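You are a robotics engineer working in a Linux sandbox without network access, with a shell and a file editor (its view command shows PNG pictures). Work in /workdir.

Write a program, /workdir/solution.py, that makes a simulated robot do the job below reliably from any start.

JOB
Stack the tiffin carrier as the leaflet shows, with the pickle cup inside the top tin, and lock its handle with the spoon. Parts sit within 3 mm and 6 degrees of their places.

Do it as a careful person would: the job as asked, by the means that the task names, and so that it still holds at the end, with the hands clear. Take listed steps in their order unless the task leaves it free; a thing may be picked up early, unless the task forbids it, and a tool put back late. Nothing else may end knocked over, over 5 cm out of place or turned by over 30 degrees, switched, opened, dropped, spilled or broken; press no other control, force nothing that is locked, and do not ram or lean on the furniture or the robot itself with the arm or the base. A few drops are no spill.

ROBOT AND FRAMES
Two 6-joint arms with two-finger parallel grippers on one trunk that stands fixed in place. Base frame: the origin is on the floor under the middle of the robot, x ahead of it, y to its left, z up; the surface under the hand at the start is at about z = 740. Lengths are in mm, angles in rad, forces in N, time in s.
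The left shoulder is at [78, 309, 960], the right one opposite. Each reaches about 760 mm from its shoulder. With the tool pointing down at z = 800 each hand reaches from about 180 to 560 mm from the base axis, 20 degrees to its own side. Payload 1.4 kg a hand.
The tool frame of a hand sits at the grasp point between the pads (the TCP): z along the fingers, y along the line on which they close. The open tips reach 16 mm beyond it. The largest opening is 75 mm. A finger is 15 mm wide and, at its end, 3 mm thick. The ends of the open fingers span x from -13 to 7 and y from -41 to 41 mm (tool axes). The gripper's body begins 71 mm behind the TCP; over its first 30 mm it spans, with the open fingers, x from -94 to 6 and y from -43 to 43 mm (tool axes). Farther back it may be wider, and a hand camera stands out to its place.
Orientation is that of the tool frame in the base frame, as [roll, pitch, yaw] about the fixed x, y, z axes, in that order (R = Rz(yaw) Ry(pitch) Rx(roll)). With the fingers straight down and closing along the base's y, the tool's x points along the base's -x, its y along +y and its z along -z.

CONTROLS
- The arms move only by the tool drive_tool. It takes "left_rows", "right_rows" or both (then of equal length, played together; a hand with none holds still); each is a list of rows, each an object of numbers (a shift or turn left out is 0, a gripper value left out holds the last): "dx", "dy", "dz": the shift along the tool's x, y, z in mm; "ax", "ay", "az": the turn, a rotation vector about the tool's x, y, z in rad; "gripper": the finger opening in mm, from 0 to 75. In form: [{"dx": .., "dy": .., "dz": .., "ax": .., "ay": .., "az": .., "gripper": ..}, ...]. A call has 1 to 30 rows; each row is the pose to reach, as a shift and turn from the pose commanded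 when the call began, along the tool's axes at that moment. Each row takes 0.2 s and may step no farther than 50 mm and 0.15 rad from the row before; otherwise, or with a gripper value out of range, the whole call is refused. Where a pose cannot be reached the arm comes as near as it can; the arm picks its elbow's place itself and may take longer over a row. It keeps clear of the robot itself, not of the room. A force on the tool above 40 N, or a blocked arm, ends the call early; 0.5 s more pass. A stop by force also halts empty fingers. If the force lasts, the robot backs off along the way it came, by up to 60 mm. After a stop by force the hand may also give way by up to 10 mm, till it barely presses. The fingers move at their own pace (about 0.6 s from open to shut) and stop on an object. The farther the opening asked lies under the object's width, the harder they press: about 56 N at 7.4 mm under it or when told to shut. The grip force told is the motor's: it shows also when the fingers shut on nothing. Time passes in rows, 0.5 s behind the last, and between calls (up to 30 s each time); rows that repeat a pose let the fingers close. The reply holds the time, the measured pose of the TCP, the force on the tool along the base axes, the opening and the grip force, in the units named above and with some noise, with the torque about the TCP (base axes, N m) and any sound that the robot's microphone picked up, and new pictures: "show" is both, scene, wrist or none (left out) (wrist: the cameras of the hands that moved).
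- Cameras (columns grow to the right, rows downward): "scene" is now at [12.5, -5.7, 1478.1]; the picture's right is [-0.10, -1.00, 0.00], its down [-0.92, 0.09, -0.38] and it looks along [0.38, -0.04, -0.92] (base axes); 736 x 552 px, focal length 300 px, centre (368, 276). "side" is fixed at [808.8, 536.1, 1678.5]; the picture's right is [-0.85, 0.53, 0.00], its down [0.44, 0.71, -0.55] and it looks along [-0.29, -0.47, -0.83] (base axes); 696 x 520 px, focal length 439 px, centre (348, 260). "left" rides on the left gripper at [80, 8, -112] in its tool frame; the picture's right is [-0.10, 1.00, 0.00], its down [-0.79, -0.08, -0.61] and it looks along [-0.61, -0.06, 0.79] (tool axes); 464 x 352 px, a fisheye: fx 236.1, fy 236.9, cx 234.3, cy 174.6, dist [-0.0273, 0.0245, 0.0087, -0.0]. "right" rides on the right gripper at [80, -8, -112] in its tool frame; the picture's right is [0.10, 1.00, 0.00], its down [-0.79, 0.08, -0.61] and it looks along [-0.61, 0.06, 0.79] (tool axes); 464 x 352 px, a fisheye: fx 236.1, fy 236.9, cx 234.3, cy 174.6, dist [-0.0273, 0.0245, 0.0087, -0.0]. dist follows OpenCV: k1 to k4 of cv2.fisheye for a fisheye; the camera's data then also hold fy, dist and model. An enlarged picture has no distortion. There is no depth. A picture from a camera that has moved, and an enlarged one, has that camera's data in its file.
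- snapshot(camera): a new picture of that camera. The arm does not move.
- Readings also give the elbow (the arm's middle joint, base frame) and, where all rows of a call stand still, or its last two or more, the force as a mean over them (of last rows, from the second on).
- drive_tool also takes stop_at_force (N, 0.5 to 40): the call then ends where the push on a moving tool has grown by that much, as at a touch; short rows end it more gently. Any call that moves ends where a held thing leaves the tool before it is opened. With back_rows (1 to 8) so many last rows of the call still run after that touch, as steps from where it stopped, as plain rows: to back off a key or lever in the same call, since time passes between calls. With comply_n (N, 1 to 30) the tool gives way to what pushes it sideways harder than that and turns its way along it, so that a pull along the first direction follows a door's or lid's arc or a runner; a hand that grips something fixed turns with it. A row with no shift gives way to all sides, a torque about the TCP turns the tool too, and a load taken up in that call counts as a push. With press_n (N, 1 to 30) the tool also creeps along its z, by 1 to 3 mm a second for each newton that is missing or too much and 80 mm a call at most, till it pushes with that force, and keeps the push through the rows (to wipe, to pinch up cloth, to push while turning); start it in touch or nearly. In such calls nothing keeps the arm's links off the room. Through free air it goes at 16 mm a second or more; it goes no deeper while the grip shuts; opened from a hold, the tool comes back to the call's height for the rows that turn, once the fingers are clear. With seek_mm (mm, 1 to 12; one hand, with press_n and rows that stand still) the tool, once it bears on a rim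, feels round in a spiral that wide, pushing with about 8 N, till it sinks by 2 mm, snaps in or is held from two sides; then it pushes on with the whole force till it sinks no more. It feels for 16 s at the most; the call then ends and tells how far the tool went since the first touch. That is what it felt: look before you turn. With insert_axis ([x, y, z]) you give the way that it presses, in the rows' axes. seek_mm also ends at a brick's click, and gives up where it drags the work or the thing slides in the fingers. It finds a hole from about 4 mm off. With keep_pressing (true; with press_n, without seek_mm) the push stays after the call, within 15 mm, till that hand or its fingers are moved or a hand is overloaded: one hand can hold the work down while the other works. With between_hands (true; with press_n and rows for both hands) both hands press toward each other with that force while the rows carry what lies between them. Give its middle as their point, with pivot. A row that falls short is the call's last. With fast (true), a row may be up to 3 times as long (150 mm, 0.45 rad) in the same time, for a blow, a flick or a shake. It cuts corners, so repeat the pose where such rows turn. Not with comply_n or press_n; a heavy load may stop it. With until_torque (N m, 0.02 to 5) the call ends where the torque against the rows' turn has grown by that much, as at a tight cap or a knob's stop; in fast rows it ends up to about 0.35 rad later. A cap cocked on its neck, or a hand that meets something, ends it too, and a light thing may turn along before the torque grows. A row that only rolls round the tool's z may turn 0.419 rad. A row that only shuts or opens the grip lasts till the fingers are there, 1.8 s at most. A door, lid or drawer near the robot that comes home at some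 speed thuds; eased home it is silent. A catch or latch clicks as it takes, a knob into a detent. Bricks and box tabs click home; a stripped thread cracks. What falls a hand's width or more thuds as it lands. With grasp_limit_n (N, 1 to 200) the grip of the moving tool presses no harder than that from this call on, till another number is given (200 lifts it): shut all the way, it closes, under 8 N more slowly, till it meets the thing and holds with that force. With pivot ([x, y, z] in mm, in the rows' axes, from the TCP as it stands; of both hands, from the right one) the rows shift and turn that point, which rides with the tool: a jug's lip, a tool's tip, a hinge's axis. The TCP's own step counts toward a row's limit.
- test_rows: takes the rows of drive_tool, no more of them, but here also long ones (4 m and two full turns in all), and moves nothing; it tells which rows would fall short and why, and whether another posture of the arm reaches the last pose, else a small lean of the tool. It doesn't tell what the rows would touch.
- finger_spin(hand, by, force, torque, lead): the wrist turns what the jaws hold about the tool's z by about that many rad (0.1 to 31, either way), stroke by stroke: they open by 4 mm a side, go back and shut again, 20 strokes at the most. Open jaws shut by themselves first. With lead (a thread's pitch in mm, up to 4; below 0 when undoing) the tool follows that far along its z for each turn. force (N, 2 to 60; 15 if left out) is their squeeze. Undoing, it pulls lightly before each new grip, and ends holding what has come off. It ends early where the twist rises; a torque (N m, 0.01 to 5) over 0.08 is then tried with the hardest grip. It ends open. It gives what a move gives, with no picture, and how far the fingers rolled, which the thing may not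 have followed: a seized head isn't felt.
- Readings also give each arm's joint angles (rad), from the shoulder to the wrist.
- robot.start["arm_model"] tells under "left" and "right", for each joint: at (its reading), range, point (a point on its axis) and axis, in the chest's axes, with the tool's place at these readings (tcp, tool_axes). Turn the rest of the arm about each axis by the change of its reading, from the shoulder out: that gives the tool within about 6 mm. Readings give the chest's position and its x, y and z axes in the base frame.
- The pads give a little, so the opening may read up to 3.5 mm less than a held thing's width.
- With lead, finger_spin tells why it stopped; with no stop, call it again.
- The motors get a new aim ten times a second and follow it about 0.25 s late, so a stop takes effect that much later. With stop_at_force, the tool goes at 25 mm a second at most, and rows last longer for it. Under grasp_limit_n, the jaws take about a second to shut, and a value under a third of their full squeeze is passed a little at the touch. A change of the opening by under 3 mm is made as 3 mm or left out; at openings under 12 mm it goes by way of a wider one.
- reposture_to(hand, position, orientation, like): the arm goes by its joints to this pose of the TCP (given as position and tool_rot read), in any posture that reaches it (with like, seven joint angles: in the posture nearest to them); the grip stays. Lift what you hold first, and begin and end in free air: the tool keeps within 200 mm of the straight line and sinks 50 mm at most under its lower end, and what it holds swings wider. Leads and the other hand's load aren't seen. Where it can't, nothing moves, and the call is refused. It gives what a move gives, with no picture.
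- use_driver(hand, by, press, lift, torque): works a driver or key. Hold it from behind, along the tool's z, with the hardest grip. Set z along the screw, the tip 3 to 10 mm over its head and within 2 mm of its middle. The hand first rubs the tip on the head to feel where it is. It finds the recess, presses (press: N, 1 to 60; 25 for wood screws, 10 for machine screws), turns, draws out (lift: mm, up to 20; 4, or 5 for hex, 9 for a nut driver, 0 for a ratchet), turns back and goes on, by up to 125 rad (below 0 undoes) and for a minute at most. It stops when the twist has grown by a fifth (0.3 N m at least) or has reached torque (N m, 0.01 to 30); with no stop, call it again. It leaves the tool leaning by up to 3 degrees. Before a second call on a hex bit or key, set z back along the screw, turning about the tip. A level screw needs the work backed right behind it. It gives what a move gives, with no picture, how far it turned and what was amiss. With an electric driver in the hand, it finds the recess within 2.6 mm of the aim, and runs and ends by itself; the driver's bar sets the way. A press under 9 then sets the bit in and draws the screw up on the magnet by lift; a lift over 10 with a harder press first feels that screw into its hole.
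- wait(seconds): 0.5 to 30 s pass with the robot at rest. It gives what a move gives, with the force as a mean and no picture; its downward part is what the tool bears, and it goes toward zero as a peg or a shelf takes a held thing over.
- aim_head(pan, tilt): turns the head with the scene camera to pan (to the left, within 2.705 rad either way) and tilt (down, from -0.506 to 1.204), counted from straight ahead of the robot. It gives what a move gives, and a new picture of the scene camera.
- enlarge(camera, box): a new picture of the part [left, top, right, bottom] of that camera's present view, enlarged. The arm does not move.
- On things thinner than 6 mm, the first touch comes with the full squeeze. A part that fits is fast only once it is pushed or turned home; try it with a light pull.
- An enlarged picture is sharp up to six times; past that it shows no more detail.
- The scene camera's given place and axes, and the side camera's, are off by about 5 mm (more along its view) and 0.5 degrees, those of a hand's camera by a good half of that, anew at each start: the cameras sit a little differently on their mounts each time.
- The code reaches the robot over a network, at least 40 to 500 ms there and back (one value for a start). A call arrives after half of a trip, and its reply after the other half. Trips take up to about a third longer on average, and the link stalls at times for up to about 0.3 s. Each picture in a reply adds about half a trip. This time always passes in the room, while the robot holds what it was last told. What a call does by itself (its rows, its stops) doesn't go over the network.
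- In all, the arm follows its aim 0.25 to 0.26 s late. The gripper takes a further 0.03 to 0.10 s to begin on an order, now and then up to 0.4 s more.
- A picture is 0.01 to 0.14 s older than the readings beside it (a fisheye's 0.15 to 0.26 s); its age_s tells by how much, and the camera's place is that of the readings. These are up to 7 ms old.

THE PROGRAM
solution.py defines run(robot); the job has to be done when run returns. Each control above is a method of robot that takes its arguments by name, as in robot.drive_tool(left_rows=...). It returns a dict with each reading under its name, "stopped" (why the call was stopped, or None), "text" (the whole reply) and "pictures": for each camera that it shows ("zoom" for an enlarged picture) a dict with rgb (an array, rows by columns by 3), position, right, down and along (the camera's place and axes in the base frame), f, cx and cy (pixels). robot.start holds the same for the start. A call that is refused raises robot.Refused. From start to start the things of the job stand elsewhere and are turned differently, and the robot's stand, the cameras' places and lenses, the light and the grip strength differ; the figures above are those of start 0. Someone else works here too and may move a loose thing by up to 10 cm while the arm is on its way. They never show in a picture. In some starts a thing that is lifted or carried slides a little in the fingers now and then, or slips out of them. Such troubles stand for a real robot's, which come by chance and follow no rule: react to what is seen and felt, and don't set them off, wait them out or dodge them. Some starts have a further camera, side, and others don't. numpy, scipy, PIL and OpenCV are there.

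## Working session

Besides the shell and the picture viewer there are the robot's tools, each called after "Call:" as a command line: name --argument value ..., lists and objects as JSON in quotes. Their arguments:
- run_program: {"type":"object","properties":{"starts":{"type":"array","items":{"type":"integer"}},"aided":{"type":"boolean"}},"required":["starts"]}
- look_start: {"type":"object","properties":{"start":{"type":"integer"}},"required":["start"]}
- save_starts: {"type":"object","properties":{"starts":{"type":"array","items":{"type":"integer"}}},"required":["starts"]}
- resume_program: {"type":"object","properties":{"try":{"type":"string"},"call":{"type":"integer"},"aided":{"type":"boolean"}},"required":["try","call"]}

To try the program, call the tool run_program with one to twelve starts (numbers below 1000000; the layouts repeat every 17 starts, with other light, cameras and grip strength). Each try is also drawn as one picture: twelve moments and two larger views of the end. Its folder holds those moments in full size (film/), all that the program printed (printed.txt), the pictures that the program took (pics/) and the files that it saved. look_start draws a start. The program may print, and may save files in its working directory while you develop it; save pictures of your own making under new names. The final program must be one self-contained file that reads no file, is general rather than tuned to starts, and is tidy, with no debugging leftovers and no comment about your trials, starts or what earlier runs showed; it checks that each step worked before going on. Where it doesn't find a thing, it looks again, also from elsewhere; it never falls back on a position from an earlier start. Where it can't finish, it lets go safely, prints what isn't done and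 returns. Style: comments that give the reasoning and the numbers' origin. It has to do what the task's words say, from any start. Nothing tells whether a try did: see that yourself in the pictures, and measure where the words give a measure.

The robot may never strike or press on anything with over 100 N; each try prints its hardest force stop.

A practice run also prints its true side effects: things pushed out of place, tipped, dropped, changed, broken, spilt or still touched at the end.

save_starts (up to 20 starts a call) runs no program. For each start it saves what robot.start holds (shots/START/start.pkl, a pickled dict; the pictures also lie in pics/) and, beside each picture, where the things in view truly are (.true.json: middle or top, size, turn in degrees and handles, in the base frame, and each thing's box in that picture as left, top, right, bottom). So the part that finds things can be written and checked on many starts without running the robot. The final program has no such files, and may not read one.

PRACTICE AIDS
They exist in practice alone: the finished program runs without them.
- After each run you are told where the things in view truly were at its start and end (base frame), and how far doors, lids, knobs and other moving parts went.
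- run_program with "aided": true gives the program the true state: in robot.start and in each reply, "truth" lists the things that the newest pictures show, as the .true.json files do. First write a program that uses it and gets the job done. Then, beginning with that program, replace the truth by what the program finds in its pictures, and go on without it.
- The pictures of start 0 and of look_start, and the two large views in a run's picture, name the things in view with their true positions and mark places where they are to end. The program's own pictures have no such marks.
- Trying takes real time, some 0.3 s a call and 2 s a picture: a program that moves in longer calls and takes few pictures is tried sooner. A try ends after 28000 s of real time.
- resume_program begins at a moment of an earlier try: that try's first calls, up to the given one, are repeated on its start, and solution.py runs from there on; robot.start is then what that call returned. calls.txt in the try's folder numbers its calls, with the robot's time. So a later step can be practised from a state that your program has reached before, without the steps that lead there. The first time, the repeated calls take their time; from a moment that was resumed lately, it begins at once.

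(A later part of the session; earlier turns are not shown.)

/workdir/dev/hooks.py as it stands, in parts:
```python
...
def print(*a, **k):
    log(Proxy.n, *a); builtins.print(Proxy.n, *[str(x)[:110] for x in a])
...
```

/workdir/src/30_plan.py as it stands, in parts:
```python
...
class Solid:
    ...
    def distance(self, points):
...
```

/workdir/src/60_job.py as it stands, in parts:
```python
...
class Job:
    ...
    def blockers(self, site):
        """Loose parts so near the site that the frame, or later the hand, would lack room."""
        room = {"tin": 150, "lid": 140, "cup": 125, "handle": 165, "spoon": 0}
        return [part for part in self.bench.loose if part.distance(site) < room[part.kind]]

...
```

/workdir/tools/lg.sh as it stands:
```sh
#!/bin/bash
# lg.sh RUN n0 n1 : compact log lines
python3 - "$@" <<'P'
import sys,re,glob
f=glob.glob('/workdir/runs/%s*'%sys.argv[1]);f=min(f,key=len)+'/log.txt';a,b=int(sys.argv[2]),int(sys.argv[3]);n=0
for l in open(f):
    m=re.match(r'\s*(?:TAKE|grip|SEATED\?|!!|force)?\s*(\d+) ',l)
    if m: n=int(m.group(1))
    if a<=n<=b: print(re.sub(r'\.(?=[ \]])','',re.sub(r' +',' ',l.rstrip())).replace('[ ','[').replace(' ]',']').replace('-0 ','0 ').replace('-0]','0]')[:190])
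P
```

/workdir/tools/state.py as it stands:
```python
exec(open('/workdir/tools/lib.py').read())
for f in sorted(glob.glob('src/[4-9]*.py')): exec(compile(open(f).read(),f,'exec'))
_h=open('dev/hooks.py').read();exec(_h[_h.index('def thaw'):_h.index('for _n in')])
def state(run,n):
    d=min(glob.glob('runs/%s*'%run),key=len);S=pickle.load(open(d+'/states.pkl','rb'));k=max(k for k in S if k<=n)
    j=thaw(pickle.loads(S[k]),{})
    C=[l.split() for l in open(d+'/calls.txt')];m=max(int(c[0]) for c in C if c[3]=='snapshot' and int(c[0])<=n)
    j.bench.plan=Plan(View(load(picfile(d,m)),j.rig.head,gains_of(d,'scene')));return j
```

```bash
cd /workdir; tools/lg.sh 053_start186 282 308 | grep -v "in hand"; tools/lg.sh 053_start186 344 416 | grep -v "in hand"; grep -n "def tool_axes" -B2 -A12 src/*.py | head -40
```

```text
TAKE 282 t=484 cup left [330.4 305.4 740] -> [370.9 0.3 842.4] lean 20 cost 2.9 None
 grip 283 58 -> 57.8 shift [0 0 0] skew [0 0 0] sag [-0.3 -2.3 -6.1 2.8 -3.5 2.5] F [1.8 2.1 0.2]
 285 sight_part cup 1.00/1.00 [324.6 308.5 735] t4.4 y0 d[-5.8 3.1 -5] r[1.1 4.2 0] F[1 0 1]
 287 sight_part cup 1.00/1.00 [329.3 306.7 741.4] t0.4 y0 d[-1.1 1.3 1.4] r[0.4 0.1 0] F[-3 0 1]
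 290 sight_part cup 0.96/0.96 [330.7 305 739.7] t0.5 y0 d[0.3 -0.5 -0.3] r[-0.4 -0.2 0] F[-2 0 -1]
 grip 291 0 -> 44.9 shift [0.3 -2.1 3.4] skew [-1.2 -4 0] sag [-1.2 0.2 -4.4 1 0.8 1.9] F [-1.3 -0.8 -0.9]
 294 sight_part tin 0.93/0.76 [372.2 15.6 833.5] t3.5 y-90 d[0.8 15.5 -4.2] r[3.1 1.7 1.3] F[-3 4 -2]
 296 sight_part tin 0.98/0.73 [372.6 1.7 838.5] t0.0 y-91 d[1.2 1.7 0.8] r[0 0 0.2] F[-3 2 0]
 298 sight_part tin 0.98/0.73 [371.2 -0.1 837.7] t0.0 y-92 d[-0.2 -0.1 0] r[0 0 0] F[-2 2 -1]
 301 sight_part tin 0.88/0.70 [370.2 -1.5 838.1] t0.4 y-92 d[-1.1 -1.6 0.4] r[-0.4 -0.1 -0.2] F[2 -1 0]
 303 sight_part tin 0.86/0.65 [370.9 0.3 837.4] t0.2 y-91 d[-0.5 0.2 -0.3] r[0.2 0.1 0.1] F[0 -1 0]
 308 sight_part tin 0.85/0.63 [371.3 -0.4 837.7] t0.0 y-92 d[-0.1 -0.4 0] r[0 0 0] F[-2 2 1]
 344 examine cup 1.00/1.00 [330.1 306.1 740] t0.0 y0 d[0.1 1.1 0] r[0 0 0] F[0 -2 -1]
TAKE 344 t=597 cup left [330.1 306.1 740] -> [371 0.3 842.5] lean 30 cost 3.7 None
 346 sight_part cup 1.00/1.00 [331.4 318.2 739.4] t3.4 y0 d[1.2 12.1 -0.6] r[2.7 2 0] F[-1 1 1]
 350 sight_part cup 1.00/1.00 [330 305.9 740.7] t0.1 y0 d[-0.1 -0.2 0.7] r[0 0.1 0] F[1 -2 -2]
 353 sight_part cup 0.97/0.97 [330.3 307.5 739.6] t0.4 y0 d[0.2 1.4 -0.4] r[0.3 -0.2 0] F[0 0 0]
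 grip 354 0 -> 44.5 shift [-4.1 -9.3 1.6] skew [-3 -1.8 0] sag [0 -0.8 -1.5 -1.3 2.6 0.9] F [-1.3 0.1 0.3]
 358 sight_part tin 0.95/0.91 [369.6 15.1 832.2] t3.8 y-91 d[-2 15 -5.5] r[3 2.3 0.6] F[-4 3 -1]
 360 sight_part tin 0.89/0.69 [372.5 2.6 838.6] t0.3 y-91 d[1 2.6 0.8] r[0.2 0.2 0.3] F[-6 2 0]
 362 sight_part tin 0.82/0.66 [371.4 -1.5 838.6] t0.5 y-92 d[-0.1 -1.5 0.8] r[-0.5 0 -0.3] F[1 -1 2]
 367 sight_part tin 0.86/0.62 [370.2 -0.5 837.7] t0.1 y-92 d[-1.3 -0.5 0] r[0 0.1 -0.1] F[3 -3 1]
 369 sight_part tin 0.87/0.64 [372.1 0.6 837.3] t0.1 y-92 d[0.6 0.5 -0.4] r[0.1 -0.1 0] F[0 1 0]
 373 sight_part tin 0.87/0.58 [371.4 -0.3 838] t0.0 y-92 d[-0.1 -0.4 0.3] r[0 0 -0.1] F[-3 2 -1]
 grip 374 58 -> 58.1 shift [-3.5 -9.4 4.3] skew [-2.8 -2.5 -0.5] sag [1 -0.5 -6.1 2.9 -0.2 -1.5] F [-3.2 1.6 -1.4]
 378 examine frame 0.85/0.57 [370.3 0.6 740] t0.1 y-92 d[0 0 0] r[0 0 0] F[1 0 0]
 379 examine cup in tin 0.99/0.99 [371.3 2.2 842] t0.8 y-92 d[0.3 1.9 -0.4] r[0.2 0.6 0] F[1 0 0]
SEATED? 379 5 cup [0.3 1.9 -0.4] [0.2 0.6 0]
 -> False
TAKE 379 t=666 cup right [371.3 2.2 842] -> [370.9 -0.5 842.5] lean 20 cost 3.2 None
 grip 380 58 -> 58.5 shift [0 0 0] skew [0 0 0] sag [-0.4 -3.2 -0.9 0.3 -0.3 -0.2] F [0.7 -1.4 0.6]
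 382 sight_part tin 0.83/0.71 [373.2 7 838.8] t0.9 y-92 d[1.7 7 1] r[0.8 0.4 -0.1] F[-2 -2 -1]
 384 sight_part tin 0.81/0.65 [371.3 0.7 838] t0.1 y-92 d[-0.2 0.6 0.2] r[0.1 -0.1 -0.1] F[-2 -3 -2]
 387 sight_part tin 0.78/0.58 [371.7 -0.7 837.9] t0.1 y-92 d[0.2 -0.7 0.1] r[-0.1 -0.1 0.1] F[0 -1 0]
 390 sight_part tin 0.78/0.57 [372.3 -0.2 838.2] t0.1 y-92 d[0.8 -0.2 0.4] r[0.1 0 -0.3] F[-2 -1 -1]
 grip 391 0 -> 44.9 shift [-3 -5.5 -1.4] skew [-0.9 -0.3 0.5] sag [-0.3 -1.2 -0.2 -2.9 -2 -0.3] F [-4.9 -3.3 -0.4]
 394 sight_part tin 0.83/0.62 [372.1 -0.7 837.8] t0.1 y-92 d[0.6 -0.7 0.1] r[0.1 0 -0.1] F[1 4 -1]
 398 sight_part tin 0.83/0.62 [370.4 1.2 837.4] t0.2 y-91 d[-1.1 1.1 -0.4] r[-0.2 -0.1 0.1] F[-4 -3 -2]
 403 sight_part tin 0.81/0.59 [371.5 0 837.8] t0.2 y-92 d[0 -0.1 0] r[0.2 0.1 0] F[1 1 0]
 407 sight_part tin 0.80/0.59 [370.9 -0.7 837.8] t0.3 y-91 d[-0.6 -0.7 0] r[-0.2 0.2 0.2] F[-5 -3 -1]
 409 sight_part tin 0.82/0.60 [372.2 0.4 837.8] t0.2 y-92 d[0.7 0.3 0] r[0.1 -0.1 -0.2] F[-4 -3 -1]
 grip 410 58 -> 57.8 shift [-2.7 -5.5 -1.1] skew [-0.9 -0.4 0.4] sag [-0.5 3.7 4.2 -3.5 -2.2 -0.2] F [-0.8 -1.2 -0.1]
 414 examine frame 0.85/0.57 [370.2 0.6 740] t0.1 y-92 d[0 0 0] r[0 0 0] F[0 0 1]
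 415 examine cup in tin 0.98/0.98 [371.1 -0.9 842.1] t0.8 y-92 d[0.1 -1.3 -0.4] r[0.3 0.6 0] F[0 0 1]
SEATED? 415 5 cup [0.1 -1.3 -0.4] [0.3 0.6 0]
 -> True
TAKE 416 t=730 lid right [314.1 141 740] -> [371.6 0 868.1] lean 20 cost 3.2 None
src/10_geom.py-92-
src/10_geom.py-93-
src/10_geom.py:94:def tool_axes(yaw, lean, roll=0.0):
src/10_geom.py-95-    """Fingers down, leant about the closing line so that they point toward yaw."""
src/10_geom.py-96-    return rot(Z * yaw) @ rot(X * roll) @ rot(-Y * lean) @ FINGERS_DOWN
src/10_geom.py-97-
src/10_geom.py-98-
src/10_geom.py-99-def offset(a, b):
src/10_geom.py-100-    """The shift and the turn, along the base axes, that lead from the pose a to the pose b."""
src/10_geom.py-101-    return b[:3, 3] - a[:3, 3], rotvec(b[:3, :3] @ a[:3, :3].T)
src/10_geom.py-102-
src/10_geom.py-103-
src/10_geom.py-104-def apart(a, b, loose=np.zeros(3)):
src/10_geom.py-105-    """How far two poses differ, in mm, counting only half along the loose direction.
src/10_geom.py-106-
```

Call:
run_program --starts '[187,188,189,190,191,192,194,195,196,197,198,199]'

```text
start 187: the program ran to its end; ended at 1157 s after 631 calls; force stops 0; side effects: none; picture: runs/054_start187/film.png
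truly, at the start (base frame, mm): tiffin frame middle [605.0, 6.0, 829.0], turned -32.0 degrees; tiffin tin middle [590.0, 187.0, 764.0], turned -99.0 degrees; tin lid middle [439.0, 205.0, 750.0], turned -80.0 degrees; tiffin tin middle [725.0, -180.0, 764.0], turned -38.0 degrees; tin lid middle [436.0, -238.0, 750.0], turned -95.0 degrees; tiffin tin middle [599.0, 427.0, 764.0], turned 172.0 degrees; tin lid middle [520.0, -423.0, 750.0], turned 80.0 degrees; pickle cup middle [429.0, 440.0, 752.0], turned -163.0 degrees; carrying handle middle [434.0, -26.0, 763.0], turned -111.0 degrees; locking spoon middle [313.0, 73.0, 761.0], turned -101.0 degrees; spoon rest middle [315.0, 78.0, 752.0], turned -101.0 degrees
truly, at the end (base frame, mm): tiffin frame middle [419.0, 3.0, 829.0], turned -89.0 degrees; tiffin tin middle [420.0, 3.0, 815.0], turned 91.0 degrees; tin lid middle [421.0, 3.0, 832.0], turned -109.0 degrees; tiffin tin middle [420.0, 4.0, 862.0], turned 91.0 degrees; tin lid middle [419.0, 4.0, 878.0], turned -104.0 degrees; tiffin tin middle [420.0, 2.0, 769.0], turned 91.0 degrees; tin lid middle [420.0, 2.0, 785.0], turned 103.0 degrees; pickle cup middle [419.0, 3.0, 854.0], turned 127.0 degrees; carrying handle middle [420.0, 4.0, 911.0], turned 91.0 degrees; locking spoon middle [419.0, -17.0, 896.0], turned -89.0 degrees
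han@27 fra@58 tin@91 ok lid@148 ok tin@198 tin@241 ok lid@278 ok tin@321 tin@349 ok cup@393 ok lid@432 ok han@468 ok spo@516 spo@580 cpu 154

start 188: the program ran to its end; ended at 1026 s after 600 calls; force stops 0; side effects: none; picture: runs/054_start188/film.png
truly, at the start (base frame, mm): tiffin frame middle [471.0, 62.0, 829.0], turned 19.0 degrees; tiffin tin middle [494.0, 285.0, 764.0], turned -44.0 degrees; tin lid middle [318.0, 217.0, 750.0], turned -90.0 degrees; tiffin tin middle [563.0, -114.0, 764.0], turned -89.0 degrees; tin lid middle [279.0, -187.0, 750.0], turned -120.0 degrees; tiffin tin middle [476.0, 460.0, 764.0], turned -176.0 degrees; tin lid middle [561.0, -388.0, 750.0], turned -158.0 degrees; pickle cup middle [251.0, 406.0, 752.0], turned 146.0 degrees; carrying handle middle [336.0, 70.0, 763.0], turned -99.0 degrees; locking spoon middle [207.0, 123.0, 761.0], turned -98.0 degrees; spoon rest middle [208.0, 129.0, 752.0], turned -98.0 degrees
truly, at the end (base frame, mm): tiffin frame middle [345.0, 2.0, 829.0], turned 93.0 degrees; tiffin tin middle [345.0, 2.0, 815.0], turned -87.0 degrees; tin lid middle [347.0, 2.0, 785.0], turned 3.0 degrees; tiffin tin middle [344.0, 3.0, 862.0], turned -87.0 degrees; tin lid middle [346.0, 3.0, 832.0], turned -126.0 degrees; tiffin tin middle [346.0, 2.0, 769.0], turned 93.0 degrees; tin lid middle [345.0, 3.0, 878.0], turned -85.0 degrees; pickle cup middle [344.0, 4.0, 854.0], turned 126.0 degrees; carrying handle middle [346.0, 4.0, 911.0], turned -87.0 degrees; locking spoon middle [346.0, -16.0, 896.0], turned -87.0 degrees; spoon rest middle [208.0, 129.0, 752.0], turned -98.0 degrees
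han@27 fra@59 tin@94 ok lid@139 ok tin@185 ok lid@241 ok tin@276 ok cup@313 ok lid@356 ok han@399 ok spo@440 spo@506 spo@569 cpu 117

start 189: the program ran to its end; ended at 1001 s after 596 calls; force stops 0; side effects: none; picture: runs/054_start189/film.png
truly, at the start (base frame, mm): tiffin frame middle [471.0, 187.0, 829.0], turned 94.0 degrees; tiffin tin middle [488.0, 340.0, 764.0], turned -166.0 degrees; tin lid middle [285.0, 404.0, 750.0], turned -176.0 degrees; tiffin tin middle [490.0, -44.0, 764.0], turned 91.0 degrees; tin lid middle [317.0, -123.0, 750.0], turned 77.0 degrees; tiffin tin middle [351.0, 601.0, 764.0], turned -117.0 degrees; tin lid middle [477.0, -307.0, 750.0], turned -64.0 degrees; pickle cup middle [479.0, 509.0, 752.0], turned -89.0 degrees; carrying handle middle [334.0, 115.0, 763.0], turned -89.0 degrees; locking spoon middle [262.0, 136.0, 761.0], turned -90.0 degrees; spoon rest middle [262.0, 141.0, 752.0], turned -90.0 degrees
truly, at the end (base frame, mm): tiffin frame middle [383.0, 3.0, 829.0], turned 88.0 degrees; tiffin tin middle [384.0, 2.0, 862.0], turned 88.0 degrees; tin lid middle [383.0, 2.0, 878.0], turned 42.0 degrees; tiffin tin middle [384.0, 2.0, 815.0], turned -92.0 degrees; tin lid middle [384.0, 2.0, 832.0], turned 115.0 degrees; tiffin tin middle [384.0, 2.0, 769.0], turned 88.0 degrees; tin lid middle [385.0, 2.0, 785.0], turned -65.0 degrees; pickle cup middle [384.0, 3.0, 854.0], turned 167.0 degrees; carrying handle middle [384.0, 4.0, 911.0], turned -93.0 degrees; locking spoon middle [381.0, -16.0, 896.0], turned -92.0 degrees; spoon rest middle [260.0, 141.0, 752.0], turned -90.0 degrees
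28 Trying again: the tin isn't where it was
tin@25 tin@35 han@61 fra@93 tin@124 ok lid@176 ok tin@213 ok lid@256 ok tin@291 ok cup@339 ok lid@383 ok han@423 ok spo@481 spo@538 cpu 114

start 190: the program ran to its end; ended at 1155 s after 606 calls; force stops 0; side effects: none; picture: runs/054_start190/film.png
truly, at the start (base frame, mm): tiffin frame middle [517.0, 80.0, 829.0], turned 7.0 degrees; tiffin tin middle [523.0, 293.0, 764.0], turned -115.0 degrees; tin lid middle [345.0, 227.0, 750.0], turned 165.0 degrees; tiffin tin middle [655.0, -92.0, 764.0], turned 170.0 degrees; tin lid middle [423.0, -92.0, 750.0], turned 45.0 degrees; tiffin tin middle [466.0, 494.0, 764.0], turned 69.0 degrees; tin lid middle [422.0, -283.0, 750.0], turned 75.0 degrees; pickle cup middle [293.0, 452.0, 752.0], turned -162.0 degrees; carrying handle middle [335.0, 70.0, 763.0], turned -90.0 degrees; locking spoon middle [244.0, 38.0, 761.0], turned -95.0 degrees; spoon rest middle [245.0, 43.0, 752.0], turned -95.0 degrees
truly, at the end (base frame, mm): tiffin frame middle [373.0, -2.0, 829.0], turned 87.0 degrees; tiffin tin middle [374.0, -3.0, 815.0], turned 87.0 degrees; tin lid middle [374.0, -2.0, 878.0], turned -178.0 degrees; tiffin tin middle [374.0, -3.0, 862.0], turned -93.0 degrees; tin lid middle [374.0, -3.0, 832.0], turned -168.0 degrees; tiffin tin middle [374.0, -3.0, 769.0], turned -93.0 degrees; tin lid middle [375.0, -3.0, 785.0], turned 122.0 degrees; pickle cup middle [373.0, -3.0, 854.0], turned 165.0 degrees; carrying handle middle [374.0, -1.0, 911.0], turned -93.0 degrees; locking spoon middle [371.0, -21.0, 896.0], turned -94.0 degrees
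lid@27 han@53 fra@77 tin@109 ok lid@154 ok tin@192 ok lid@230 ok tin@272 ok cup@317 ok lid@356 ok han@396 ok spo@440 spo@504 spo@549 spo@581 cpu 115

start 191: the program ran to its end; ended at 1008 s after 561 calls; force stops 0; side effects: none; picture: runs/054_start191/film.png
truly, at the start (base frame, mm): tiffin frame middle [403.0, -30.0, 829.0], turned -91.0 degrees; tiffin tin middle [526.0, 140.0, 764.0], turned -22.0 degrees; tin lid middle [299.0, 211.0, 750.0], turned 63.0 degrees; tiffin tin middle [464.0, -195.0, 764.0], turned 39.0 degrees; tin lid middle [240.0, -286.0, 750.0], turned -7.0 degrees; tiffin tin middle [422.0, 417.0, 764.0], turned -93.0 degrees; tin lid middle [437.0, -481.0, 750.0], turned 137.0 degrees; pickle cup middle [516.0, 279.0, 752.0], turned -77.0 degrees; carrying handle middle [274.0, -59.0, 763.0], turned -86.0 degrees; locking spoon middle [198.0, -99.0, 761.0], turned -88.0 degrees; spoon rest middle [198.0, -94.0, 752.0], turned -88.0 degrees
truly, at the end (base frame, mm): tiffin frame middle [355.0, -1.0, 829.0], turned -89.0 degrees; tiffin tin middle [355.0, -2.0, 815.0], turned -90.0 degrees; tin lid middle [355.0, -2.0, 832.0], turned 63.0 degrees; tiffin tin middle [355.0, -1.0, 862.0], turned 90.0 degrees; tin lid middle [355.0, -1.0, 878.0], turned -37.0 degrees; tiffin tin middle [356.0, -2.0, 769.0], turned 91.0 degrees; tin lid middle [356.0, -2.0, 785.0], turned 168.0 degrees; pickle cup middle [356.0, -1.0, 854.0], turned -148.0 degrees; carrying handle middle [356.0, 0.0, 911.0], turned 91.0 degrees; locking spoon middle [354.0, -20.0, 896.0], turned -89.0 degrees; spoon rest middle [198.0, -94.0, 752.0], turned -88.0 degrees
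han@27 fra@56 tin@84 ok lid@139 ok tin@181 ok lid@220 ok tin@256 ok cup@290 ok lid@331 ok han@366 ok spo@417 spo@485 spo@532 cpu 107

start 192: the program ran to its end; ended at 1174 s after 633 calls; force stops 0; side effects: none; picture: runs/054_start192/film.png
truly, at the start (base frame, mm): tiffin frame middle [522.0, 108.0, 829.0], turned -101.0 degrees; tiffin tin middle [587.0, 333.0, 764.0], turned 153.0 degrees; tin lid middle [420.0, 285.0, 750.0], turned -90.0 degrees; tiffin tin middle [684.0, -93.0, 764.0], turned 90.0 degrees; tin lid middle [485.0, -57.0, 750.0], turned -151.0 degrees; tiffin tin middle [566.0, 505.0, 764.0], turned -86.0 degrees; tin lid middle [401.0, -255.0, 750.0], turned 44.0 degrees; pickle cup middle [317.0, 375.0, 752.0], turned 167.0 degrees; carrying handle middle [392.0, 121.0, 763.0], turned 81.0 degrees; locking spoon middle [292.0, 59.0, 761.0], turned -93.0 degrees; spoon rest middle [293.0, 64.0, 752.0], turned -93.0 degrees
truly, at the end (base frame, mm): tiffin frame middle [403.0, -1.0, 829.0], turned -92.0 degrees; tiffin tin middle [404.0, -1.0, 815.0], turned 89.0 degrees; tin lid middle [405.0, -3.0, 878.0], turned -82.0 degrees; tiffin tin middle [404.0, -2.0, 862.0], turned 89.0 degrees; tin lid middle [403.0, -2.0, 832.0], turned -153.0 degrees; tiffin tin middle [405.0, -1.0, 769.0], turned 88.0 degrees; tin lid middle [404.0, -1.0, 785.0], turned 93.0 degrees; pickle cup middle [403.0, -1.0, 854.0], turned 7.0 degrees; carrying handle middle [404.0, 1.0, 912.0], turned 88.0 degrees; locking spoon middle [402.0, -20.0, 896.0], turned -92.0 degrees
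lid@25 han@57 fra@84 tin@117 ok lid@158 ok tin@196 ok lid@237 ok tin@274 tin@301 ok cup@339 ok lid@373 ok han@409 ok spo@455 spo@526 spo@602 cpu 133

start 194: the program ran to its end; ended at 1065 s after 562 calls; force stops 0; side effects: none; picture: runs/054_start194/film.png
truly, at the start (base frame, mm): tiffin frame middle [567.0, 101.0, 829.0], turned -84.0 degrees; tiffin tin middle [529.0, 279.0, 764.0], turned -52.0 degrees; tin lid middle [334.0, 223.0, 750.0], turned -98.0 degrees; tiffin tin middle [556.0, -68.0, 764.0], turned 23.0 degrees; tin lid middle [313.0, -231.0, 750.0], turned -114.0 degrees; tiffin tin middle [514.0, 496.0, 764.0], turned 77.0 degrees; tin lid middle [554.0, -297.0, 750.0], turned 24.0 degrees; pickle cup middle [311.0, 400.0, 752.0], turned 30.0 degrees; carrying handle middle [413.0, 97.0, 763.0], turned -178.0 degrees; locking spoon middle [293.0, 0.0, 761.0], turned -80.0 degrees; spoon rest middle [293.0, 5.0, 752.0], turned -80.0 degrees
truly, at the end (base frame, mm): tiffin frame middle [413.0, 4.0, 829.0], turned -92.0 degrees; tiffin tin middle [414.0, 5.0, 862.0], turned -92.0 degrees; tin lid middle [415.0, 4.0, 785.0], turned -150.0 degrees; tiffin tin middle [414.0, 4.0, 769.0], turned 88.0 degrees; tin lid middle [414.0, 5.0, 878.0], turned -146.0 degrees; tiffin tin middle [414.0, 4.0, 815.0], turned -92.0 degrees; tin lid middle [415.0, 4.0, 832.0], turned 22.0 degrees; pickle cup middle [414.0, 6.0, 854.0], turned 9.0 degrees; carrying handle middle [414.0, 5.0, 911.0], turned -92.0 degrees; locking spoon middle [412.0, -16.0, 896.0], turned -92.0 degrees
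64 Trying again: the frame isn't where it was
han@24 fra@59 fra@72 tin@103 ok lid@145 ok tin@185 ok lid@222 ok tin@259 ok cup@296 ok lid@333 ok han@370 ok spo@411 spo@476 spo@533 cpu 120

start 195: the program ran to its end; ended at 1186 s after 620 calls; force stops 0; side effects: none; picture: runs/054_start195/film.png
truly, at the start (base frame, mm): tiffin frame middle [434.0, 162.0, 829.0], turned 177.0 degrees; tiffin tin middle [532.0, 370.0, 764.0], turned -74.0 degrees; tin lid middle [354.0, 348.0, 750.0], turned 49.0 degrees; tiffin tin middle [540.0, -25.0, 764.0], turned 90.0 degrees; tin lid middle [305.0, 3.0, 750.0], turned -83.0 degrees; tiffin tin middle [513.0, 593.0, 764.0], turned 115.0 degrees; tin lid middle [466.0, -208.0, 750.0], turned 125.0 degrees; pickle cup middle [342.0, 533.0, 752.0], turned -148.0 degrees; carrying handle middle [285.0, 165.0, 763.0], turned -116.0 degrees; locking spoon middle [181.0, 210.0, 761.0], turned -90.0 degrees; spoon rest middle [181.0, 215.0, 752.0], turned -90.0 degrees
truly, at the end (base frame, mm): tiffin frame middle [350.0, -5.0, 829.0], turned -94.0 degrees; tiffin tin middle [351.0, -5.0, 769.0], turned 86.0 degrees; tin lid middle [352.0, -6.0, 878.0], turned -95.0 degrees; tiffin tin middle [351.0, -5.0, 862.0], turned 86.0 degrees; tin lid middle [351.0, -5.0, 832.0], turned -106.0 degrees; tiffin tin middle [351.0, -6.0, 815.0], turned -94.0 degrees; tin lid middle [351.0, -5.0, 785.0], turned 112.0 degrees; pickle cup middle [351.0, -6.0, 854.0], turned 149.0 degrees; carrying handle middle [351.0, -4.0, 911.0], turned -94.0 degrees; locking spoon middle [348.0, -25.0, 896.0], turned -94.0 degrees; spoon rest middle [181.0, 215.0, 752.0], turned -90.0 degrees
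lid@52 fra@88 tin@123 ok lid@166 ok tin@210 ok lid@255 ok tin@295 ok cup@341 ok lid@376 ok han@419 ok spo@484 spo@564 cpu 197

start 196: the program ran to its end; ended at 1000 s after 579 calls; force stops 0; side effects: none; picture: runs/054_start196/film.png
truly, at the start (base frame, mm): tiffin frame middle [399.0, 119.0, 829.0], turned -96.0 degrees; tiffin tin middle [462.0, 293.0, 764.0], turned -53.0 degrees; tin lid middle [234.0, 314.0, 750.0], turned 11.0 degrees; tiffin tin middle [645.0, 57.0, 764.0], turned -18.0 degrees; tin lid middle [341.0, -62.0, 750.0], turned -128.0 degrees; tiffin tin middle [416.0, 520.0, 764.0], turned -148.0 degrees; tin lid middle [633.0, -158.0, 750.0], turned 180.0 degrees; pickle cup middle [253.0, 439.0, 752.0], turned 28.0 degrees; carrying handle middle [281.0, 127.0, 763.0], turned -90.0 degrees; locking spoon middle [209.0, 99.0, 761.0], turned -94.0 degrees; spoon rest middle [210.0, 104.0, 752.0], turned -94.0 degrees
truly, at the end (base frame, mm): tiffin frame middle [389.0, 1.0, 829.0], turned -94.0 degrees; tiffin tin middle [390.0, 0.0, 815.0], turned -94.0 degrees; tin lid middle [390.0, 0.0, 832.0], turned -93.0 degrees; tiffin tin middle [390.0, 2.0, 862.0], turned -94.0 degrees; tin lid middle [390.0, 2.0, 785.0], turned -92.0 degrees; tiffin tin middle [390.0, 2.0, 769.0], turned 86.0 degrees; tin lid middle [390.0, 2.0, 878.0], turned -144.0 degrees; pickle cup middle [390.0, 2.0, 854.0], turned -16.0 degrees; carrying handle middle [389.0, 2.0, 911.0], turned -94.0 degrees; locking spoon middle [387.0, -18.0, 896.0], turned -95.0 degrees; spoon rest middle [208.0, 104.0, 752.0], turned -93.0 degrees
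lid@25 fra@49 tin@80 ok lid@120 ok tin@159 ok lid@196 ok tin@235 ok cup@272 ok lid@311 ok han@361 ok spo@414 spo@485 spo@541 cpu 100

start 197: the program ran to its end; ended at 744 s after 395 calls; force stops 0; side effects: none; picture: runs/054_start197/film.png
truly, at the start (base frame, mm): tiffin frame middle [404.0, 7.0, 829.0], turned -95.0 degrees; tiffin tin middle [520.0, 186.0, 764.0], turned -118.0 degrees; tin lid middle [312.0, 173.0, 750.0], turned -92.0 degrees; tiffin tin middle [586.0, -75.0, 764.0], turned 104.0 degrees; tin lid middle [340.0, -147.0, 750.0], turned -79.0 degrees; tiffin tin middle [366.0, 466.0, 764.0], turned -42.0 degrees; tin lid middle [364.0, -316.0, 750.0], turned 48.0 degrees; pickle cup middle [316.0, 278.0, 752.0], turned -176.0 degrees; carrying handle middle [285.0, 20.0, 763.0], turned -90.0 degrees; locking spoon middle [194.0, -52.0, 761.0], turned -75.0 degrees; spoon rest middle [193.0, -47.0, 752.0], turned -75.0 degrees
truly, at the end (base frame, mm): tiffin frame middle [405.0, 7.0, 829.0], turned -94.0 degrees; tiffin tin middle [405.0, 7.0, 862.0], turned -93.0 degrees; tin lid middle [404.0, 7.0, 785.0], turned 4.0 degrees; tiffin tin middle [405.0, 6.0, 815.0], turned 87.0 degrees; tin lid middle [405.0, 7.0, 832.0], turned -32.0 degrees; tiffin tin middle [405.0, 7.0, 769.0], turned -94.0 degrees; tin lid middle [405.0, 7.0, 878.0], turned 176.0 degrees; pickle cup middle [405.0, 7.0, 854.0], turned 55.0 degrees; carrying handle middle [285.0, 20.0, 763.0], turned -90.0 degrees; locking spoon middle [194.0, -52.0, 761.0], turned -75.0 degrees
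371 Trying again: no handle is in view and in reach
375 Trying again: no handle is in view and in reach
379 Trying again: no handle is in view and in reach
383 Trying again: no handle is in view and in reach
387 Trying again: no handle is in view and in reach
391 Trying again: no handle is in view and in reach
395 Not done, as no handle is in view and in reach. Still to go on: handle, spoon.
tin@25 ok lid@75 ok tin@114 tin@147 ok lid@184 ok tin@222 tin@251 ok cup@293 ok lid@330 ok cpu 151

start 198: the program ran to its end; ended at 1089 s after 616 calls; force stops 0; side effects: none; picture: runs/054_start198/film.png
truly, at the start (base frame, mm): tiffin frame middle [523.0, 144.0, 829.0], turned -121.0 degrees; tiffin tin middle [447.0, 353.0, 764.0], turned -94.0 degrees; tin lid middle [301.0, 364.0, 750.0], turned -106.0 degrees; tiffin tin middle [549.0, -73.0, 764.0], turned 84.0 degrees; tin lid middle [377.0, -53.0, 750.0], turned -103.0 degrees; tiffin tin middle [535.0, 531.0, 764.0], turned 146.0 degrees; tin lid middle [395.0, -218.0, 750.0], turned 8.0 degrees; pickle cup middle [344.0, 506.0, 752.0], turned -25.0 degrees; carrying handle middle [353.0, 175.0, 763.0], turned -80.0 degrees; locking spoon middle [257.0, 147.0, 761.0], turned -96.0 degrees; spoon rest middle [258.0, 153.0, 752.0], turned -96.0 degrees
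truly, at the end (base frame, mm): tiffin frame middle [363.0, -4.0, 829.0], turned -89.0 degrees; tiffin tin middle [364.0, -4.0, 769.0], turned 91.0 degrees; tin lid middle [365.0, -5.0, 832.0], turned -135.0 degrees; tiffin tin middle [364.0, -4.0, 862.0], turned 91.0 degrees; tin lid middle [365.0, -4.0, 878.0], turned -133.0 degrees; tiffin tin middle [364.0, -5.0, 815.0], turned 91.0 degrees; tin lid middle [365.0, -4.0, 785.0], turned -11.0 degrees; pickle cup middle [365.0, -4.0, 854.0], turned -76.0 degrees; carrying handle middle [363.0, -5.0, 911.0], turned -89.0 degrees; locking spoon middle [363.0, -24.0, 896.0], turned -89.0 degrees; spoon rest middle [258.0, 153.0, 752.0], turned -96.0 degrees
60 Trying again: the frame isn't where it was
lid@28 fra@55 fra@70 tin@102 ok lid@151 ok tin@187 tin@213 ok lid@252 ok tin@288 ok cup@333 NO cup@373 ok lid@407 ok han@442 ok spo@488 spo@552 cpu 128

start 199: the program ran to its end; ended at 919 s after 504 calls; force stops 1, the hardest at 50 N; side effects: none; picture: runs/054_start199/film.png
truly, at the start (base frame, mm): tiffin frame middle [429.0, 139.0, 829.0], turned -138.0 degrees; tiffin tin middle [440.0, 395.0, 764.0], turned -100.0 degrees; tin lid middle [276.0, 513.0, 750.0], turned -131.0 degrees; tiffin tin middle [621.0, 35.0, 764.0], turned -163.0 degrees; tin lid middle [283.0, -151.0, 750.0], turned -150.0 degrees; tiffin tin middle [457.0, 602.0, 764.0], turned -140.0 degrees; tin lid middle [529.0, -197.0, 750.0], turned -171.0 degrees; pickle cup middle [263.0, 370.0, 752.0], turned -13.0 degrees; carrying handle middle [281.0, 167.0, 763.0], turned -87.0 degrees; locking spoon middle [202.0, 190.0, 761.0], turned -98.0 degrees; spoon rest middle [203.0, 195.0, 752.0], turned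 -98.0 degrees; leaflet middle [706.0, 419.0, 873.0], turned -81.0 degrees
truly, at the end (base frame, mm): tiffin frame middle [369.0, 12.0, 829.0], turned -95.0 degrees; tiffin tin middle [370.0, 13.0, 769.0], turned 85.0 degrees; tin lid middle [371.0, 12.0, 878.0], turned 65.0 degrees; tiffin tin middle [370.0, 12.0, 862.0], turned -95.0 degrees; tin lid middle [369.0, 12.0, 832.0], turned -167.0 degrees; tiffin tin middle [369.0, 11.0, 815.0], turned 84.0 degrees; tin lid middle [370.0, 12.0, 785.0], turned 175.0 degrees; pickle cup middle [369.0, 11.0, 854.0], turned 176.0 degrees; carrying handle middle [370.0, 13.0, 911.0], turned -95.0 degrees; locking spoon middle [367.0, -8.0, 896.0], turned -95.0 degrees; spoon rest middle [203.0, 195.0, 752.0], turned -98.0 degrees
212 Trying again: the right arm was stopped: stopped in row 19 (right hand): the force on the tool passed its limit at 50 N (the
222 Trying again: the tin isn't where it was
fra@29 tin@62 ok lid@104 ok tin@143 ok lid@186 ok tin@219 tin@229 ok cup@275 ok lid@310 ok han@347 ok spo@392 spo@455 cpu 95
```

```bash
cd /workdir; python3 - <<'E'
exec(open('/workdir/tools/state.py').read())
j=state('054_start197',30)
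print(j.site[:3,3], j.bench.frame.place[:3,3], [(p.kind,p.place[:3,3].round()) for p in j.bench.loose], [(p.kind,p.distance(j.site)) for p in j.blockers(j.site)])
E
tools/lg.sh 054_start199 186 232; grep -n "!!" runs/054_start199/log.txt | cut -c1-600
```

```text
[390.  10. 740.] [397.8   9.5 740. ] [('lid', array([307., 176., 740.])), ('lid', array([ 333., -145.,  740.])), ('lid', array([ 357., -314.,  740.])), ('tin', array([360., 469., 740.])), ('tin', array([514., 189., 740.])), ('tin', array([579., -73., 740.])), ('handle', array([279.,  23., 740.])), ('cup', array([310., 281., 740.])), ('spoon', array([187., -49., 761.]))] [('handle', np.float64(112.20690688880258))]
TAKE 186 t=333 lid right [281.9 -154.6 740] -> [364.1 -2.7 821.7] lean 20 cost 2.6 None
 188 sight_part lid 0.97/0.83 [279.7 -145.8 739.1] t2.5 y0 d[-2.1 8.7 -0.9] r[1.1 2.3 0] F[-2 -1 1]
 190 sight_part lid 0.95/0.77 [282.3 -154.6 740.5] t0.0 y0 d[0.4 -0.1 0.5] r[0 0 0] F[-1 -1 2]
 193 sight_part lid 0.94/0.69 [282.5 -155.4 739.8] t0.0 y0 d[0.6 -0.9 -0.2] r[0 0 0] F[1 0 -1]
 grip 194 0 -> 18.3 shift [-2 -6.3 1.3] skew [-1.1 -2.3 0] sag [0.9 -2.5 0.7 -1.7 -0.2 -2.6] F [-0.9 -0.3 0.1]
 196 sight_load lid 0.84/0.59 [280.9 -154.7 771.5] t0.1 y0 d[0 0.2 0] r[0 -0.1 0] F[0 0 -3]
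 in hand off [0.4 0 -0.2] [0.1 0 0]
 198 sight_load lid 0.84/0.60 [424.3 -9.2 866.5] t0.6 y-15 d[0 0 0] r[0 0.1 0] F[1 1 1]
 in hand off [0.4 0 -0.2] [0 0 0]
 199 watch lid 1.00/0.43 [422.2 -12.3 867.2] t1.5 y-15 d[-2.1 -3.1 0.6] r[-0.7 -1.6 0] F[1 1 1]
 199 watch frame 0.88/0.64 [362.9 -1.6 740] t0.2 y-95 d[0 0 0] r[0 0 0] F[1 1 1]
 203 watch lid 0.97/0.42 [388.7 -4.8 846.1] t0.2 y-15 d[-0.5 0.4 -0.4] r[0 -0.3 0] F[0 0 -1]
 203 watch frame 0.89/0.64 [362.9 -1.7 740] t0.2 y-95 d[0 -0.1 0] r[0 0 0] F[0 0 -1]
 205 watch lid 0.91/0.37 [364 -3 843.6] t0.8 y-15 d[0.3 -0.7 -0.3] r[0.1 0.3 0] F[6 4 0]
 205 watch frame 0.86/0.50 [362.9 -1.7 740] t0.2 y-96 d[0 0 0] r[0 0 -0.1] F[6 4 0]
 207 watch lid in tin 0.77/0.40 [364.5 -2.3 836.2] t1.3 y-16 d[0.2 0.1 1.3] r[0 1.1 0] F[0 -1 1]
 207 watch frame 0.87/0.52 [363 -1.8 740] t0.2 y-96 d[0.1 -0.1 0] r[0 0 0] F[0 -1 1]
 force 209 [0.7 0.5 18.8] [365.4, -5.3, 839.8]
 force 210 [0.3 -0.9 22.9] [363.8, -7.7, 837.5]
 force 211 [0.6 0.4 27.1] [362.5, -8.4, 835.0]
 !! 212 stopped in row 19 (right hand): the force on the tool passed its limit at 50 N (the readings are from after the stop); the commanded pose is now the measured one ['stopped in row 19 
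212 Trying again: the right arm was stopped: stopped in row 19 (right hand): the force on the tool passed its limit at 50 N (the readings are from after the stop); the commanded pose is now 
 grip 213 36 -> 35.5 shift [-2.3 -3 1.3] skew [-0.6 -0.4 0] sag [1.5 -5.6 -1.7 -2.8 0.3 -2] F [0.1 0.8 0.4]
 reposture 215 [366.5 0.4 935.3] [365.1, -0.2, 932.8] None
 217 examine frame 0.85/0.64 [368.1 8 740] t0.2 y-95 d[5.1 9.8 0] r[0 0 0.5] F[0 0 -2]
 218 examine lid in tin 0.93/0.93 [368.7 8.2 822.9] t0.4 y-95 d[-0.7 1.1 1.2] r[-0.4 -0.1 0] F[0 0 -2]
SEATED? 218 3 lid [-0.7 1.1 1.2] [-0.4 -0.1 0]
 -> True
TAKE 219 t=397 tin right [619.1 31.4 740] -> [368.3 8.1 837.8] lean 50 cost 3.6 [1.7 1]
 grip 220 22 -> 21.4 shift [0 0 0] skew [0 0 0] sag [0.8 -2.8 -0.9 -1.4 0.1 -1] F [0.5 0.1 -0.4]
 222 sight_part tin 0.19/0.19 [636.5 75.1 733.1] t5.6 y8 d[17.4 43.6 -6.9] r[5.6 -0.1 -9] F[-1 0 0]
222 Trying again: the tin isn't where it was
 225 examine frame 0.87/0.64 [368.1 8 740] t0.1 y-95 d[0 0 0] r[0 0 0] F[2 -1 1]
 226 examine tin 0.55/0.55 [352.2 11.5 822.4] t3.1 y-98 d[-16.1 3.4 -15.4] r[0.5 2.9 -3.3] F[2 -1 1]
 227 examine tin 0.38/0.38 [356.3 18.6 851.9] t14.6 y-84 d[-12 10.5 -7.9] r[8.6 -12 10] F[2 -1 1]
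 229 examine tin 0.93/0.93 [541.5 25.6 739.9] t0.0 y17 d[1.5 -0.4 -0.1] r[0 0 17.3] F[2 -1 1]
TAKE 229 t=415 tin right [541.5 25.6 739.9] -> [368.3 8.1 837.8] lean 40 cost 1.9 [1.7 1]
 231 sight_part tin 0.97/0.97 [541.1 27.7 733.4] t1.5 y21 d[-0.4 2.1 -6.5] r[-0.4 1.4 3.3] F[-5 -3 0]
140:   !! 212 stopped in row 19 (right hand): the force on the tool passed its limit at 50 N (the readings are from after the stop); the commanded pose is now the measured one ['stopped in row 19 (right hand): the force on the tool passed its limit at 50 N (the readings are from after the stop); the commanded pose is now the measured one']
```

View /workdir/runs/054_start197/film.png

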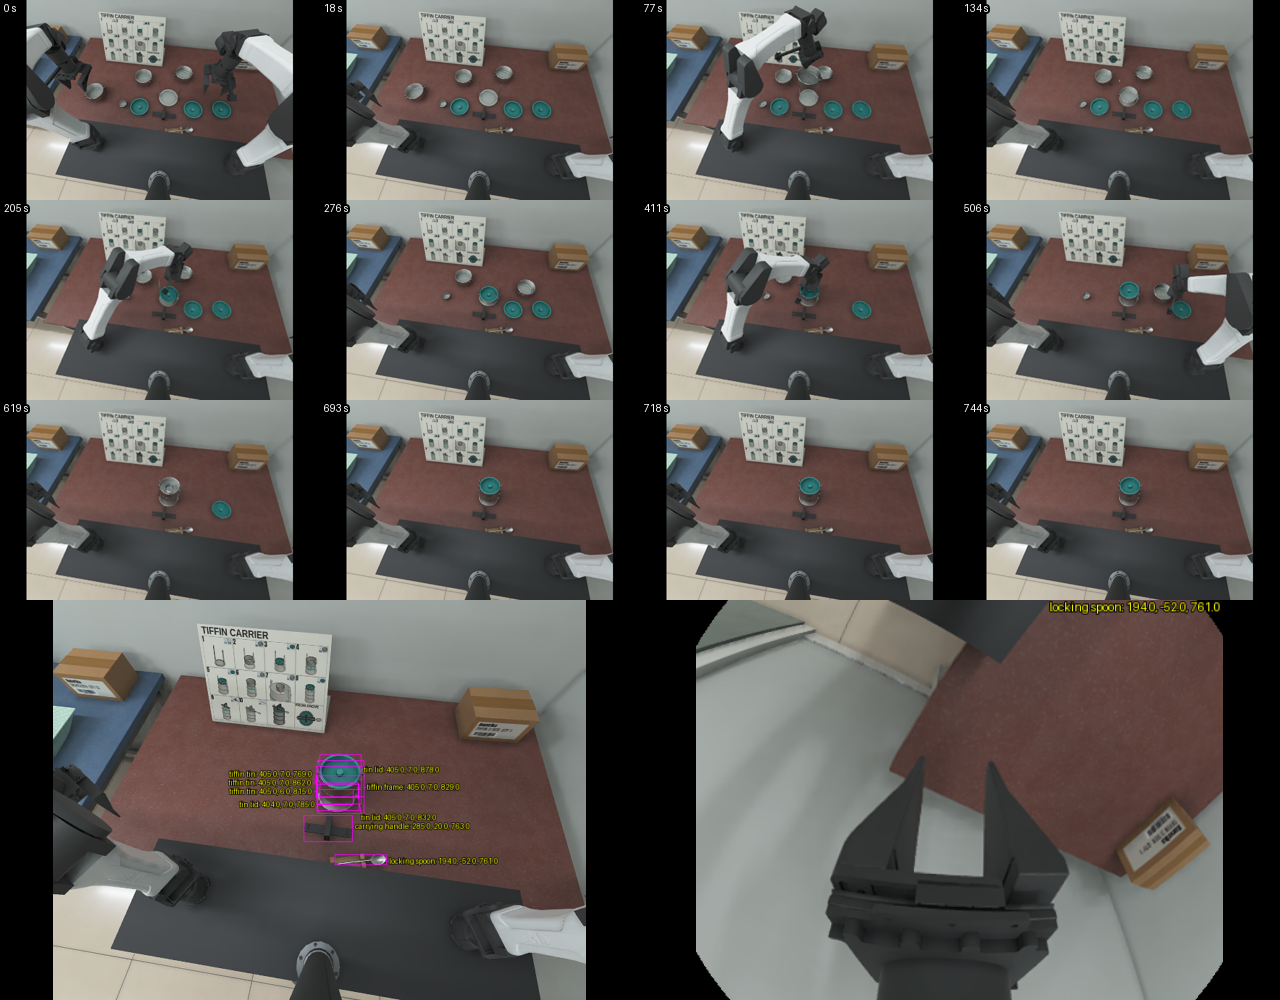

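```bash
cd /workdir; sed -n '206,216p' runs/054_start199/calls.txt | cut -c1-400; grep -n "def paced" -A16 src/*.py; sed -n 195,300p src/30_plan.py; grep -l "passed its limit" runs/0[45]*/log.txt
```

```text
206 372.4 s drive_tool
207 372.6 s enlarge
208 375.1 s drive_tool
209 377.8 s drive_tool
210 379.7 s drive_tool
211 381.4 s drive_tool
212 385.8 s drive_tool
213 387.3 s drive_tool
214 390.6 s drive_tool
215 391.5 s reposture_to
216 397.1 s drive_tool
src/30_plan.py:328:def paced(chain, stride):
src/30_plan.py-329-    """Poses along a chain, stride mm apart at most, starting and ending gently."""
src/30_plan.py-330-    along = effort(chain)
src/30_plan.py-331-    count = int(np.ceil(along[-1] / stride))
src/30_plan.py-332-    steps = np.ones(1) if count < 2 else np.r_[0.4, np.ones(count - 1), 0.55, 0.25]
src/30_plan.py-333-    rows = []
src/30_plan.py-334-    for length in np.cumsum(steps) / steps.sum() * along[-1]:
src/30_plan.py-335-        index = np.interp(length, along, np.arange(len(chain)))
src/30_plan.py-336-        low = min(int(index), len(chain) - 2)
src/30_plan.py-337-        rows.append(between(chain[low], chain[low + 1], index - low))
src/30_plan.py-338-    return rows
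src/30_plan.py-339-
src/30_plan.py-340-
src/30_plan.py-341-def route(hand, start, goal, balls, solids):
src/30_plan.py-342-    """A chain of poses from start to goal, raised and drawn in where it must be, or None."""
src/30_plan.py-343-    def leg(a, b):
src/30_plan.py-344-        return swung(hand, a, b, int(effort(swung(hand, a, b, 5))[-1] / 12) + 2)

# The opening that the fingers read on each part, and the opening with which they come to it.
SPANS = {"tin": (3.2, 22), "frame": (2.7, 24), "lid": (18.4, 36), "cup": (44.5, 58),
         "handle": (17.5, 38), "spoon": (4.5, 15)}
SHANK_HOLD = 18.0  # as near the spoon's bowl as its rest's block at x = 31 allows


def grasps_of(kind):
    """Ways to hold a part, each with a cost; a strong lean is for reach only."""
    def leans(*degrees, best=15):
        return [(d * DEG, ((d - best) / 22) ** 2) for d in degrees]

    grasps, half_turns = [], (0, np.pi)
    if kind == "tin":  # by the wall, clear of the lugs
        for angle, flip, way, (lean, cost) in itertools.product(
                np.arange(50, 131, 10) * DEG, half_turns, (-1, 1), leans(*range(0, 61, 10))):
            # At the strongest lean, only a shallow hold keeps the hand's camera off the table.
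            z, depth, cost = (41, 15, cost) if lean < 55 * DEG else (44, 9, cost + 8)
            grasps.append(Grasp(kind, (angle, way), rot(Z * (angle + flip)) @ (54, 0, z), depth,
                                angle + flip + way * np.pi / 2, lean, cost))
    elif kind == "frame":  # by a post's faces or its edges, under the window
        for flip, (lean, cost) in itertools.product(half_turns, leans(0, 10, 20, 30, 40, 50)):
            post = rot(Z * flip) @ (POST_X, 0, 150)
            for yaw in (-90, 90):
                grasps.append(Grasp(kind, yaw, post, 16, flip + yaw * DEG, lean, cost))
            for yaw in (0, 180):
                grasps.append(Grasp(kind, yaw, post, 16, flip + yaw * DEG, lean, cost + 2,
                                    span=(13.5, 36)))
    elif kind in ROUND:  # the lid by its knob, the cup across
        z, depth = (10.5, 5.5) if kind == "lid" else (19, 8)
        for yaw, (lean, cost) in itertools.product(
                np.arange(0, 360, 10) * DEG, leans(10, 20, 30, 38, 46)):
            grasps.append(Grasp(kind, None, Z * z, depth, yaw, lean, cost))
    elif kind == "bowl":
        # The spoon by its bowl's rim, where it can pivot up and down. The fingers have to meet
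        # it squarely: 20 degrees askew, it rolls out from between them. Upright, they hide it.
        for roll, (lean, cost) in itertools.product((-5, 0, 5), leans(0, 10, 20, 30, best=30)):
            grasps.append(Grasp("spoon", roll, X * BOWL, 13, np.pi, lean,
                                cost + abs(roll) / 3, roll * DEG, span=(26.5, 42)))
    elif kind == "handle":  # by the top of the arch, across it or from end to end
        for flip, (lean, cost) in itertools.product(half_turns, leans(0, 10, 20, 30, 40, best=5)):
            grasps += [Grasp(kind, "across", Z * 41, 9, flip + np.pi / 2, lean, cost),
                       Grasp(kind, "along", Z * 39, 8, flip, lean, cost + 3, span=(63, 75))]
    else:
        # The spoon by its shank; rolled where the robot's plate is in the way. It may be let go
        # 7.5 degrees off the flat on which it lay, and still settles on that; so much a family
        # spans. The wrist can't roll at the stack as far as the last family does, which leaves
        # the spoon on its next flat.
        families = [(roll, roll - 7.5) for roll in np.arange(-30, 8, 7.5)] + [(-15, -45, -52.5)]
        for rolls, (lean, cost) in itertools.product(families, leans(0, 10, 20, 30, best=22)):
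            for roll in rolls:
                # So much nearer to the block does the lower finger come, if it leans as well.
                overhang = 9 * np.tan(lean) * abs(np.sin(roll * DEG + roll_of(ON_REST)))
                grasps.append(Grasp(kind, rolls, X * (SHANK_HOLD - overhang), 4.5, np.pi, lean,
                                    cost + ((roll + 8) / 25) ** 2, -roll * DEG))
    return grasps


GRASPS = {kind: grasps_of(kind) for kind in [*HEIGHT, "bowl"]}
LEAST_ROOM, LEAST_GAP = 0.14, 5.0  # rad to a joint's end, mm to an obstacle


def strain(hand, sweeps, balls, solids):
    """Cost of each of many short moves (moves, poses, 4, 4); infinite where one can't be made.

    The tool is up to 6 degrees from where it reads, so joints need room left to correct that.
    """
    room = joint_room(hand, sweeps).min(axis=1)
    cost = np.full(len(sweeps), np.inf)
    able = room > LEAST_ROOM
    if able.any():
        gap = clearance(hand, sweeps[able].reshape(-1, 4, 4), balls, solids)
        gap = gap.reshape(able.sum(), -1).min(axis=1)
        bend = joints_for(hand, sweeps[able])[..., 2].min(axis=1)
        spare = (UPPER_ARM + FOREARM) * (1 - np.cos(bend / 2))  # reach left, in mm
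        cost[able] = np.where((gap > LEAST_GAP) & (spare > 6),
                              3 * np.exp((LEAST_ROOM - room[able]) / 0.09)
                              + 4 * np.exp((LEAST_GAP - np.maximum(gap, 0)) / 6)
                              + 4 * np.exp((18 - spare) / 12) + np.maximum(18 - spare, 0), np.inf)
    return cost


def own_cost(_, grasp):
    return grasp.cost


def best_by_family(hand, kind, place, solids, entry=None, further_cost=lambda *_: 0):
    """For each family, (cost, grasp) of its best grasp on a part at this place.

    entry lists the shifts from the place through which the held part has to come to it.
    """
    best = {}
    for opening in {grasp.opening for grasp in GRASPS[kind]}:
        grasps = [grasp for grasp in GRASPS[kind] if grasp.opening == opening]
        sweeps = place @ np.array([grasp.tool @ grasp.way_in for grasp in grasps])
        if entry is not None:
            ends = np.vstack([entry, 0 * Z])
            sweeps = np.stack([shifted(sweeps[:, -1], shift)
                               for shift in [*ends, *(ends[1:] + ends[:-1]) / 2]], axis=1)
        costs = strain(hand, sweeps, gripper_balls(opening), solids)
        # Rolled fingers would bear on the table beside a spoon that lies there.
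        tips = apply(sweeps[:, -1], corners((5, 0, 16), (0, opening / 2 + 2, 0)))[..., 2]
        for grasp, cost in zip(grasps, costs + 2 * np.maximum(TABLE - tips.min(axis=1), 0) ** 2):
            lowest = best.get(grasp.family, (np.inf,))[0]
            if cost < lowest and (cost := cost + further_cost(hand, grasp)) < lowest:
                best[grasp.family] = cost, grasp
runs/046_start126/log.txt
runs/054_start199/log.txt
```

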